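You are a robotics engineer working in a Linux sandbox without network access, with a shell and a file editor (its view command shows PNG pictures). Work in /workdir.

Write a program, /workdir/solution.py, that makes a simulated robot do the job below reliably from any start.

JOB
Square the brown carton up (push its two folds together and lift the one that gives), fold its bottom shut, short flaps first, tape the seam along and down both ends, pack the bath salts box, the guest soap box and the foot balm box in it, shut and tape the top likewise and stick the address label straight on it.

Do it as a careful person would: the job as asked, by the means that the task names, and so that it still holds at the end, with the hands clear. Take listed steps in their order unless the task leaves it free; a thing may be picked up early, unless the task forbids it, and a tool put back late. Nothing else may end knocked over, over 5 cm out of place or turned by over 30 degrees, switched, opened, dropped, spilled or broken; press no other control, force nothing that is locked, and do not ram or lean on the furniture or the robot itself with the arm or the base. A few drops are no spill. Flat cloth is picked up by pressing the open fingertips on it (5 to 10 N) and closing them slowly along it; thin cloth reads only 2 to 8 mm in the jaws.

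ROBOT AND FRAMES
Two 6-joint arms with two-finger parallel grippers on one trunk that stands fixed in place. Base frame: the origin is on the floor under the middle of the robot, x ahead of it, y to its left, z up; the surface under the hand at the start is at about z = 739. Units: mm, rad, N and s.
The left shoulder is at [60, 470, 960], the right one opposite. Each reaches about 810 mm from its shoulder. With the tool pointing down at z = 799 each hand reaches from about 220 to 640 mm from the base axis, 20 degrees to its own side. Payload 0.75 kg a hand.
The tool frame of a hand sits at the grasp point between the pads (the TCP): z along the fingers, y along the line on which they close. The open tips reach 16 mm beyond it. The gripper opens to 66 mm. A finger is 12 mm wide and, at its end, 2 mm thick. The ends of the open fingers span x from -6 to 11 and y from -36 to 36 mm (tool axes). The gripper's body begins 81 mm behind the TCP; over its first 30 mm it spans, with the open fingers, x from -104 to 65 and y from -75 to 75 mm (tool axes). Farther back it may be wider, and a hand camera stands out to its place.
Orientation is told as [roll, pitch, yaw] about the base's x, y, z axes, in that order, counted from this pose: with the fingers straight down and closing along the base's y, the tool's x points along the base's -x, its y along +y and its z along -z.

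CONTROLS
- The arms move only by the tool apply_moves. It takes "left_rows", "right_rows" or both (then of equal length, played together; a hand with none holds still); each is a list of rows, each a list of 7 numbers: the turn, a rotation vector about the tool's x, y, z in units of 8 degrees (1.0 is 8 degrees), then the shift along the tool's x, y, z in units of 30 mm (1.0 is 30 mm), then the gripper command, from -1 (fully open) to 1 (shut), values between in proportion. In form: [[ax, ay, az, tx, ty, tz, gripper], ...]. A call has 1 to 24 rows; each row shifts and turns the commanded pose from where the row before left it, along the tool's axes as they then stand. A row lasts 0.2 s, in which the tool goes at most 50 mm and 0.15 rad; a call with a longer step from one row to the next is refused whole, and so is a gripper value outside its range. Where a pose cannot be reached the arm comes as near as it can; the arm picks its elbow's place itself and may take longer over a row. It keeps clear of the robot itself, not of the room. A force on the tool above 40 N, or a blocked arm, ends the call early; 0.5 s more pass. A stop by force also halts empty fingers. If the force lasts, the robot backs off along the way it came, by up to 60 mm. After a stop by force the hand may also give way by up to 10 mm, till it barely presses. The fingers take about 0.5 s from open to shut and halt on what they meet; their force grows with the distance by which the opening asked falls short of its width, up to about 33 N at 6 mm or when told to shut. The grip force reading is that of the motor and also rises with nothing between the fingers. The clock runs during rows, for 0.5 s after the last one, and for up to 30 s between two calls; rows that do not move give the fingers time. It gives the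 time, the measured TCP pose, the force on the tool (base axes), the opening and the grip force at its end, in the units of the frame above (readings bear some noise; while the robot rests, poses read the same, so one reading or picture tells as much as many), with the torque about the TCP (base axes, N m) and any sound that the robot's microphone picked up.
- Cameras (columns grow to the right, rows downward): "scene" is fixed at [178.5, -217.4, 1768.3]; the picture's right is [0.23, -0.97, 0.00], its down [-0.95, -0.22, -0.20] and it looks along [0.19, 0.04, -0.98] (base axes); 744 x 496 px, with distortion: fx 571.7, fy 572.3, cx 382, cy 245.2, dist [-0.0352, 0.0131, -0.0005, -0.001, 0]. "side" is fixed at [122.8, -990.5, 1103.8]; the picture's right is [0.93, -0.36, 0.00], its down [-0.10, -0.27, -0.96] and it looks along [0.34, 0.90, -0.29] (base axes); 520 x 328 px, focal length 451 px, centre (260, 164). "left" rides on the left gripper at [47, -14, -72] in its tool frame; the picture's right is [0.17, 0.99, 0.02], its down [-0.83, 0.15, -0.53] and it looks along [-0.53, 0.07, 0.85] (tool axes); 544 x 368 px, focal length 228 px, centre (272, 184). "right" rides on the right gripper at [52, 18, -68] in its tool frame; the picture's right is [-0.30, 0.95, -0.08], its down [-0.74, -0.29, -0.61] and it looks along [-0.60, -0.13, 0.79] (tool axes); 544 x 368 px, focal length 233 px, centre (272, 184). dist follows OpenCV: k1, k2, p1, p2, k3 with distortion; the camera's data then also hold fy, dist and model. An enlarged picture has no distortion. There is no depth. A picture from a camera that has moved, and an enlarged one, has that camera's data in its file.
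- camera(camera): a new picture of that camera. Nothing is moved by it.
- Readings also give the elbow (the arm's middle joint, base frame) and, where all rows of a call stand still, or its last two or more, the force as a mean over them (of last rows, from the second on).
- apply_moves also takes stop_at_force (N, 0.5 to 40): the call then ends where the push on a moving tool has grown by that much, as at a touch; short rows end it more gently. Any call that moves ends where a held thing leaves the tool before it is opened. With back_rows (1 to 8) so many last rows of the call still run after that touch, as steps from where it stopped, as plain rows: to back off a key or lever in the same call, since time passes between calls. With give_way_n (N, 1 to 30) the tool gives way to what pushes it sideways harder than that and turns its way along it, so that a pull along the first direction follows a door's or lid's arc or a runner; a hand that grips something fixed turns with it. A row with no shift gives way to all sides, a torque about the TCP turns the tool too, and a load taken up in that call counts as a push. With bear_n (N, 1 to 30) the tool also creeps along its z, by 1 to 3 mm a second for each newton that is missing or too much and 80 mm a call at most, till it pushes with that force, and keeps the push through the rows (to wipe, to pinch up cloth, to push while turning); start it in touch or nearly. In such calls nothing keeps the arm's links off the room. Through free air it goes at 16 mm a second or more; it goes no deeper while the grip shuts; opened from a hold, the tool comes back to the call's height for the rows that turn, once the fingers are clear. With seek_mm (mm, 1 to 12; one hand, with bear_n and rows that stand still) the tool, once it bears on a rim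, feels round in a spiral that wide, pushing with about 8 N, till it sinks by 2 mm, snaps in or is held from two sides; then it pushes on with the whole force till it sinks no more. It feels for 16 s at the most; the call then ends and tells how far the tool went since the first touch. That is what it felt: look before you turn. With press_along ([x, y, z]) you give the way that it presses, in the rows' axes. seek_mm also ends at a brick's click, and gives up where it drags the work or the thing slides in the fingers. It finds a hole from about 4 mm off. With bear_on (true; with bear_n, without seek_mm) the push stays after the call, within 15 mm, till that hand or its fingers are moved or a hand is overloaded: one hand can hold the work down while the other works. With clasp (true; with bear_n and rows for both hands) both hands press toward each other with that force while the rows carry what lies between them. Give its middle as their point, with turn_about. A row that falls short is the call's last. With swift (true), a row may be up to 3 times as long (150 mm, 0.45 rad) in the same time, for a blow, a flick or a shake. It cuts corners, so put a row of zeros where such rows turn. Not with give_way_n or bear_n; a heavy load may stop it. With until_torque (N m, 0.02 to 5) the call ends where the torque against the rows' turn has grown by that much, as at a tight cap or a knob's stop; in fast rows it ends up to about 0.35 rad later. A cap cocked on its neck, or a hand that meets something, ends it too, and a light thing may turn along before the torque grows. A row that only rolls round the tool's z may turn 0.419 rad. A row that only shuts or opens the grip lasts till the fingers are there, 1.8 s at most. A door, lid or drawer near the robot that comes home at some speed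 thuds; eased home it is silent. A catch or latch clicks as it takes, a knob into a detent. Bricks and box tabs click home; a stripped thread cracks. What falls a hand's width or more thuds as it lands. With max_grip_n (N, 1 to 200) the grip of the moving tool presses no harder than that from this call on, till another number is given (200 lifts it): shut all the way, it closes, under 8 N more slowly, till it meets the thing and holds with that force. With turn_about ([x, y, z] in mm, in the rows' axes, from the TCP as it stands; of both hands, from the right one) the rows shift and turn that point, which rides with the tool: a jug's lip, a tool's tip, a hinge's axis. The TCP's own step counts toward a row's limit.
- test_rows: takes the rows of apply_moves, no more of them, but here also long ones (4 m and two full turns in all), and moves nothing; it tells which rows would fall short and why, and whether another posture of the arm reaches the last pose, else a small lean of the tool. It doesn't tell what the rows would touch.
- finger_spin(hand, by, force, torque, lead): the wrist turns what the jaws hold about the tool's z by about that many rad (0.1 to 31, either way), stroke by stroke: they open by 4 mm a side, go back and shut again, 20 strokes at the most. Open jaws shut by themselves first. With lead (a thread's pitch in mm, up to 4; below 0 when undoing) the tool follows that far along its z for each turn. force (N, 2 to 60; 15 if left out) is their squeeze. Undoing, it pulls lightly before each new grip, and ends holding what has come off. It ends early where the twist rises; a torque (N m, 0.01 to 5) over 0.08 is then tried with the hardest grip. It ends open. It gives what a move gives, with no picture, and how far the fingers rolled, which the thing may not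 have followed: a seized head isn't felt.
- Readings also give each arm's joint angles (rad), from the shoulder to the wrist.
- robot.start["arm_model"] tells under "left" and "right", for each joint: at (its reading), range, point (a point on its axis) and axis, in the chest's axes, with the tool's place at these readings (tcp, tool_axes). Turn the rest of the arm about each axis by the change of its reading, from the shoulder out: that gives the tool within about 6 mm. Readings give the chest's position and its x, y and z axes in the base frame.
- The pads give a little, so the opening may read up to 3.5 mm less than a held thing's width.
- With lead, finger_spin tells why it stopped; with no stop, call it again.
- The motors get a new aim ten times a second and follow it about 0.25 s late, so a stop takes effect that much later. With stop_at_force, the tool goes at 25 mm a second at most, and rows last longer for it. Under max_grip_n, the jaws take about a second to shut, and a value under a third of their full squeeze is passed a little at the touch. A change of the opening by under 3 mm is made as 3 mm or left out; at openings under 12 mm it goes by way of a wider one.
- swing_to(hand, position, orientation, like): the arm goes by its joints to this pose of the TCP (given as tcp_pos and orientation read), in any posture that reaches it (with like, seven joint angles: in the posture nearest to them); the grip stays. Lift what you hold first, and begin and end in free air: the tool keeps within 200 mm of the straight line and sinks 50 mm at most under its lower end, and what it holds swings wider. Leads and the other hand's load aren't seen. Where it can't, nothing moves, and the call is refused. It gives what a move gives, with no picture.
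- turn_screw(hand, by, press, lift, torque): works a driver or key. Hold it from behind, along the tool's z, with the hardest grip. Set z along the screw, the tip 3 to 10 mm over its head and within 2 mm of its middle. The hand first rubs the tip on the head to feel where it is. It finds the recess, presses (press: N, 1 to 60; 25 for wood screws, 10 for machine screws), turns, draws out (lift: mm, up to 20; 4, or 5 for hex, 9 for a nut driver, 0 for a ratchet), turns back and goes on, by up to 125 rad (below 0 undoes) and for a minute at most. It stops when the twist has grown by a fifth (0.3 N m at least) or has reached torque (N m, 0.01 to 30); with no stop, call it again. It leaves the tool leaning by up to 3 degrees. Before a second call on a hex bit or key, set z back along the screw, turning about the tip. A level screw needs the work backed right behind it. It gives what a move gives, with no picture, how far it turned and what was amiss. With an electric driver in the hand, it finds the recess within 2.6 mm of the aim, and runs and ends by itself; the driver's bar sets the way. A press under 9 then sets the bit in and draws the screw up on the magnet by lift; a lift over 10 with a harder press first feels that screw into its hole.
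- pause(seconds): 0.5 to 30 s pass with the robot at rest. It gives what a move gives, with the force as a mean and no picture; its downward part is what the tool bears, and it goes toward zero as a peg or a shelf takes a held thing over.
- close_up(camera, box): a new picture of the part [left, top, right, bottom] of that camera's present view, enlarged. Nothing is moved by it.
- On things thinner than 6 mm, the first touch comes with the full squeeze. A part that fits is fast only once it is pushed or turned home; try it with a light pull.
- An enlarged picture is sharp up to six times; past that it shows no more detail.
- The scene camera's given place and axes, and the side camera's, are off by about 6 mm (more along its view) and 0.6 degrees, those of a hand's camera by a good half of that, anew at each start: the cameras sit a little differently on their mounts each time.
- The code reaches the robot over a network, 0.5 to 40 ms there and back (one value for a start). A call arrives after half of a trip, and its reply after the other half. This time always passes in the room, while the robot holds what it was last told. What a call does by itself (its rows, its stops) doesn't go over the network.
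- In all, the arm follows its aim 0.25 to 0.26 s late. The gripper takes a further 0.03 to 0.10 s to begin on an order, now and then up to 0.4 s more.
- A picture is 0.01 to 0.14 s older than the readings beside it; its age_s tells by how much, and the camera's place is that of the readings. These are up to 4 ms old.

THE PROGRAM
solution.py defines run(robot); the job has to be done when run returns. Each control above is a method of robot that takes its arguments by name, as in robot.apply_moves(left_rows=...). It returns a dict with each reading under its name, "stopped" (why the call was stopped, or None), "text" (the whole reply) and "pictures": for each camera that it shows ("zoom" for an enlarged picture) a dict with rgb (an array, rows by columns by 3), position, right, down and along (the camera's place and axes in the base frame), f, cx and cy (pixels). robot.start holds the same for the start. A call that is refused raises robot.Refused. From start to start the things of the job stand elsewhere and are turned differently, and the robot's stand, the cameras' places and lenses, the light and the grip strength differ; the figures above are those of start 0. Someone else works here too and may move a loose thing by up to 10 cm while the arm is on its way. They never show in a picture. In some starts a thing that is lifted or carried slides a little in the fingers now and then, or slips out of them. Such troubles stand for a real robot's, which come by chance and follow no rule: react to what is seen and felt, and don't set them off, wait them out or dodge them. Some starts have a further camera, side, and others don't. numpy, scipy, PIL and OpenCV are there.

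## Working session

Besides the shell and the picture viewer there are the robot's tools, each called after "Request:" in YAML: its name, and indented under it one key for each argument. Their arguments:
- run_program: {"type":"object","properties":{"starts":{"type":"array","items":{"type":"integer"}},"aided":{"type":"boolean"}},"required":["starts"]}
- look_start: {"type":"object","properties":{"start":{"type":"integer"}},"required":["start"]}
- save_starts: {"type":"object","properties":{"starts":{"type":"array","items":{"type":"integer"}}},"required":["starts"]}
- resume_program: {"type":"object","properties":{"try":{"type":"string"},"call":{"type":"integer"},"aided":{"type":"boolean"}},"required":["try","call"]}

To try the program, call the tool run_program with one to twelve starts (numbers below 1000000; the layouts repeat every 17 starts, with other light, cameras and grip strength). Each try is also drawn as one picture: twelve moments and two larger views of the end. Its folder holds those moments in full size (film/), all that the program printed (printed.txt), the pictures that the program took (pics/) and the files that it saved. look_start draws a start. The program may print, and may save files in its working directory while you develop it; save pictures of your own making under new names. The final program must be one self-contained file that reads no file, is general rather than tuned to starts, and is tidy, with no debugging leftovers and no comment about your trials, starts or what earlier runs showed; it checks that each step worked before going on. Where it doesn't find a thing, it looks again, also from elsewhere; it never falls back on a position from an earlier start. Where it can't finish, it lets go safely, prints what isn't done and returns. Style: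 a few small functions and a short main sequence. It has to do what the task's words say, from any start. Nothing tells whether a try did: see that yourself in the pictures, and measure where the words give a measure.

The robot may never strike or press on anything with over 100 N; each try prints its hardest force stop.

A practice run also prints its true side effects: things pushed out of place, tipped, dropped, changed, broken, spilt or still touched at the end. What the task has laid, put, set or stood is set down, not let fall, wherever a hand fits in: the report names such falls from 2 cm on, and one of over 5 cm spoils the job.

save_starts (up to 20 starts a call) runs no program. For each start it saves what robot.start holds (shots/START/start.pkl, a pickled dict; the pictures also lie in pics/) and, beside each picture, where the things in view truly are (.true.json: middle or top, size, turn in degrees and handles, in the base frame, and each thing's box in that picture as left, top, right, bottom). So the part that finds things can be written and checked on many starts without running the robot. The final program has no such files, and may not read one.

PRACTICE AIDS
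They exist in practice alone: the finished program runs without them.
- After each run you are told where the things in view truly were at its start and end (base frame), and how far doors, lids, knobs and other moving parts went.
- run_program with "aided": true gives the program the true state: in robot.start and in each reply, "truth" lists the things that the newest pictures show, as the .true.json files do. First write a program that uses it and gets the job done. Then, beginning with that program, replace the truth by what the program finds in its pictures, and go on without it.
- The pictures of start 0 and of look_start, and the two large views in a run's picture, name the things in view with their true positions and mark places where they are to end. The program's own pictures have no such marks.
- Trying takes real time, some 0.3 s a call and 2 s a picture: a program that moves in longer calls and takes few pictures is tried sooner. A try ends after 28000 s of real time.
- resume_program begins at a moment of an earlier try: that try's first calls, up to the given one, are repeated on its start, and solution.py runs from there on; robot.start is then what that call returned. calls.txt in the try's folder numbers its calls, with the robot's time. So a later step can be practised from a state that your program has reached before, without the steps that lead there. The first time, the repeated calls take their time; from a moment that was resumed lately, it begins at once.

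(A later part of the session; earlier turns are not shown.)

```bash
cd /workdir && cmp solution.py w/final.py && cmp solution.py w/solution_141.py && echo same; for d in runs/141_start*; do echo "== $d"; cat $d/printed.txt | tail -8; done
```

```text
same
== runs/141_start140
== runs/141_start141
== runs/141_start142
== runs/141_start143
== runs/141_start144
== runs/141_start145
== runs/141_start146
== runs/141_start147
== runs/141_start148
== runs/141_start149
== runs/141_start150
== runs/141_start151
```

```bash
cd /workdir && cat w/tapesheet.py; ls runs | tail -15; ls runs/141_start140
```

```text
import sys, glob, os, re, cv2, numpy as np
run=sys.argv[1]; starts=[int(a) for a in sys.argv[2:]]
rows=[]
for s in starts:
    d=f'/workdir/runs/{run}_start{s}/pics/'
    fs=sorted(f for f in os.listdir(d) if f.endswith('.png'))
    cams=[f[:-4].split('_')[1] for f in fs]; n=[int(f.split('_')[0]) for f in fs]
    trip=[i for i in range(len(fs)-2) if cams[i:i+3]==['zoom','left','right'] and n[i+2]-n[i+1]==1 and n[i]>100 and n[i+1]-n[i]<=5 and cams[i-1]=='zoom']
    print(s,[n[i] for i in trip])
    # last check of each seam: the one followed by a long gap, and the last one
    gaps=[n[b]-n[a] for a,b in zip(trip,trip[1:])]
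    keep=[trip[int(np.argmax(gaps))],trip[-1]]
    ims=[]
    for i in keep:
        for f in fs[i:i+3]:
            im=cv2.imread(d+f); h=170; w=250 if 'zoom' not in f else 200
            im=cv2.resize(im,(w,h),interpolation=cv2.INTER_AREA)
            im=(255*(im/255.)**0.7).astype(np.uint8)
            cv2.putText(im,f'{s}:{f[:-4]}',(3,14),0,0.45,(0,0,255),1); ims.append(im)
    z=[f for f in fs[trip[-1]+3:] if 'zoom' in f]
    im=cv2.imread(sorted(glob.glob(f'/workdir/runs/{run}_start{s}/film/11_*'))[0]); ims.append(cv2.resize(im,(255,170),interpolation=cv2.INTER_AREA))
    rows.append(np.hstack(ims))
cv2.imwrite(os.environ.get('O','/workdir/w/a.png'),np.vstack(rows))
139_start138
139_start139
140_start134
141_start140
141_start141
141_start142
141_start143
141_start144
141_start145
141_start146
141_start147
141_start148
141_start149
141_start150
141_start151
calls.txt
film
film.png
pics
printed.txt
solution.py
```

```bash
cd /workdir && O=w/b1.png python3 w/tapesheet.py 141 140 141 142 143 144 145; O=w/b2.png python3 w/tapesheet.py 141 146 147 148 149 150 151; python3 -c "
import cv2
for f in ['w/b1.png','w/b2.png']:
    print(cv2.imread(f).shape)
"; for d in runs/141_start*; do echo $d $(wc -l < $d/calls.txt) $(tail -1 $d/calls.txt | cut -c1-80); done
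```

```text
140 [368, 685]
141 [336, 697]
142 [348, 717]
143 [419, 748]
144 [346, 420, 751]
145 [437, 776]
146 [375, 719]
147 [419, 765]
148 [324, 668]
149 [359, 710]
150 [386, 737]
151 [386, 746]
(1020, 1655, 3)
(1020, 1655, 3)
runs/141_start140 672 672 1318.9 s close_up
runs/141_start141 680 680 1310.8 s close_up
runs/141_start142 699 699 1410.2 s close_up
runs/141_start143 730 730 1393.4 s close_up
runs/141_start144 731 731 1512.8 s close_up
runs/141_start145 758 758 1430.8 s close_up
runs/141_start146 705 705 1335.8 s close_up
runs/141_start147 761 761 1526.2 s close_up
runs/141_start148 652 652 1316.0 s close_up
runs/141_start149 693 693 1366.8 s close_up
runs/141_start150 736 736 1403.6 s close_up
runs/141_start151 729 729 1412.9 s close_up
```

View /workdir/w/b1.png

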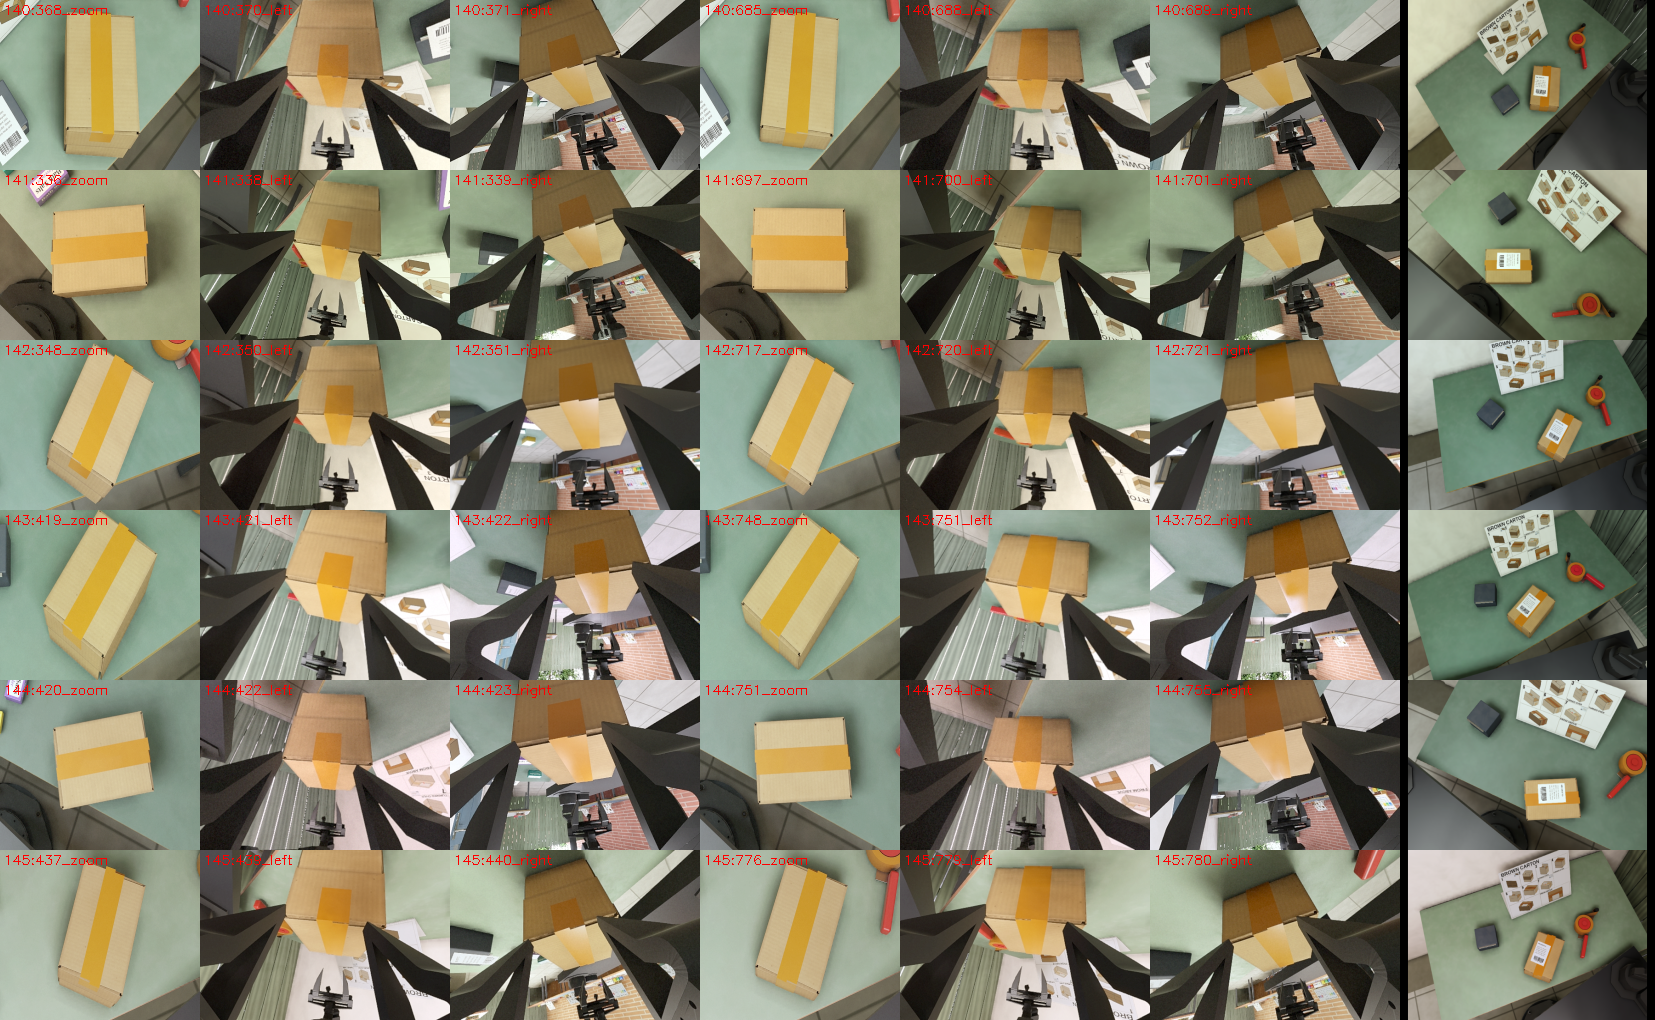

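View /workdir/w/b2.png

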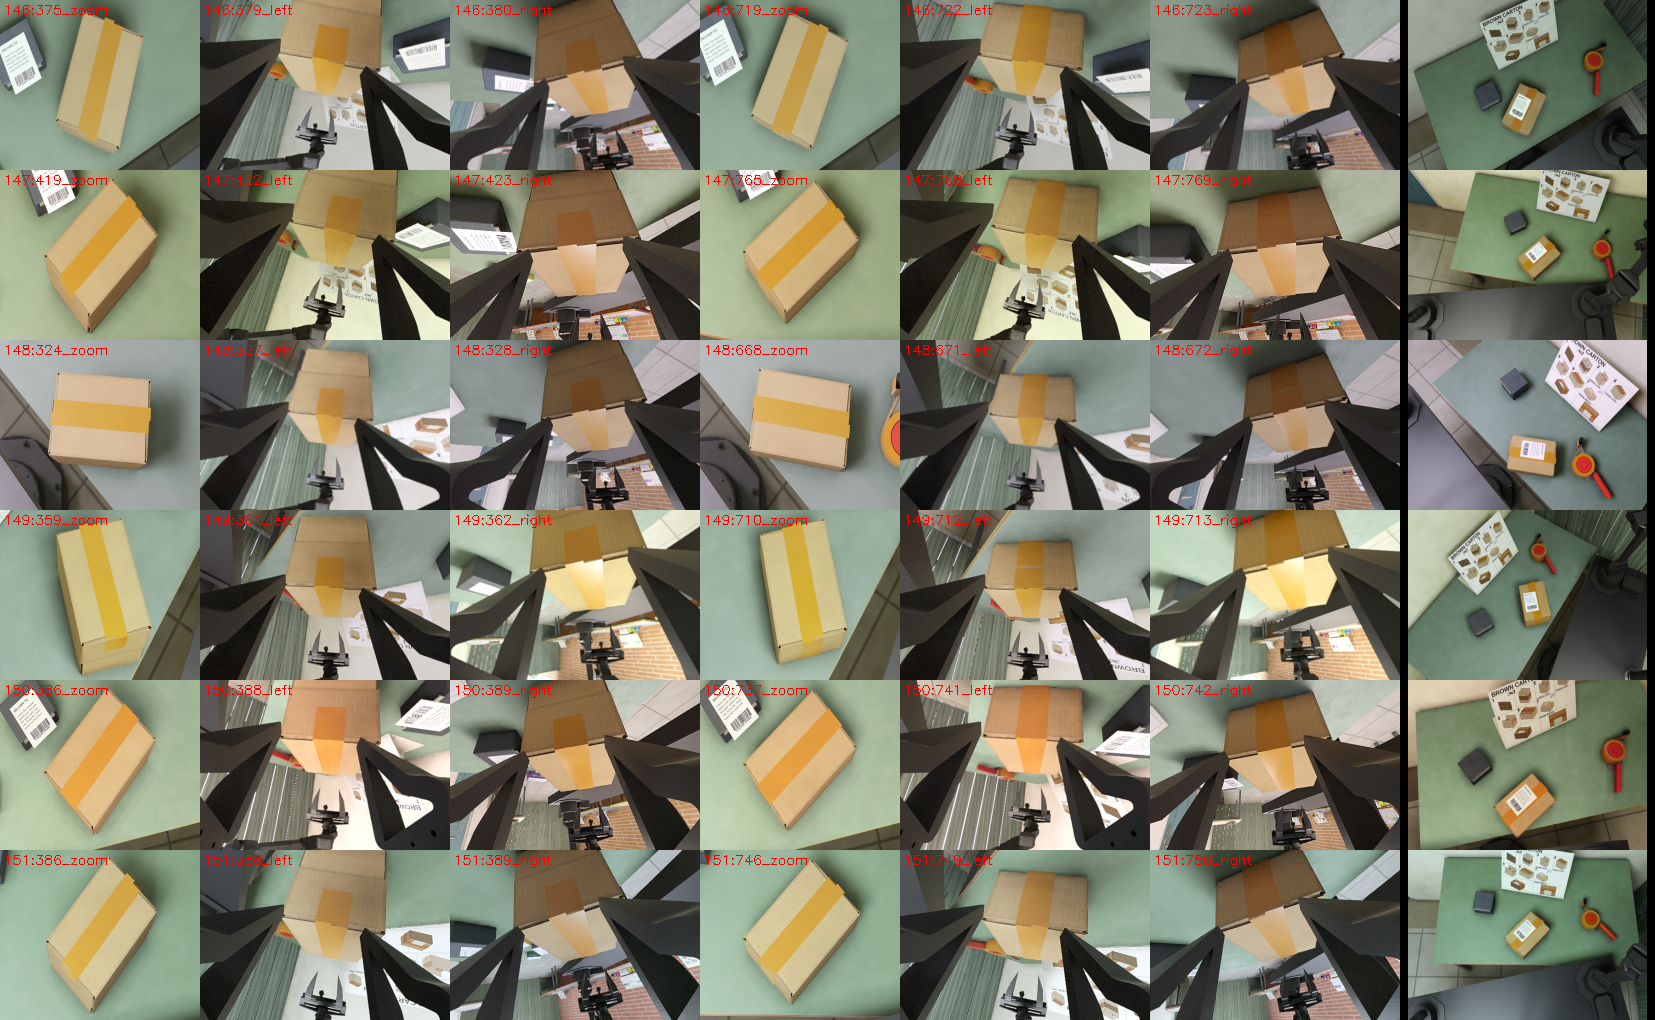

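```bash
cd /workdir && python3 -c "
import cv2,glob,numpy as np
fs=sorted(glob.glob('runs/141_start144/pics/*.png'))
sel=[f for f in fs if 346<=int(f.split('/')[-1].split('_')[0])<=352][:3]
print(sel)
ims=[cv2.resize(cv2.imread(f),(400,300)) for f in sel]
cv2.imwrite('w/a.png',(255*(np.hstack(ims)/255.)**0.7).astype(np.uint8))
"; head -5 runs/141_start144/calls.txt; cut -d' ' -f4- runs/141_start*/calls.txt | sed 's/[0-9.]\+/N/g' | sort | uniq -c | sort -rn | head -20
```

```text
['runs/141_start144/pics/346_zoom.png', 'runs/141_start144/pics/348_left.png', 'runs/141_start144/pics/349_right.png']
1 4.7 s apply_moves
2 5.5 s swing_to
3 6.2 s swing_to
4 6.2 s camera
5 6.4 s close_up
   6625 apply_moves
   1291 close_up
    475 camera
    107 swing_to
     48 pause
```

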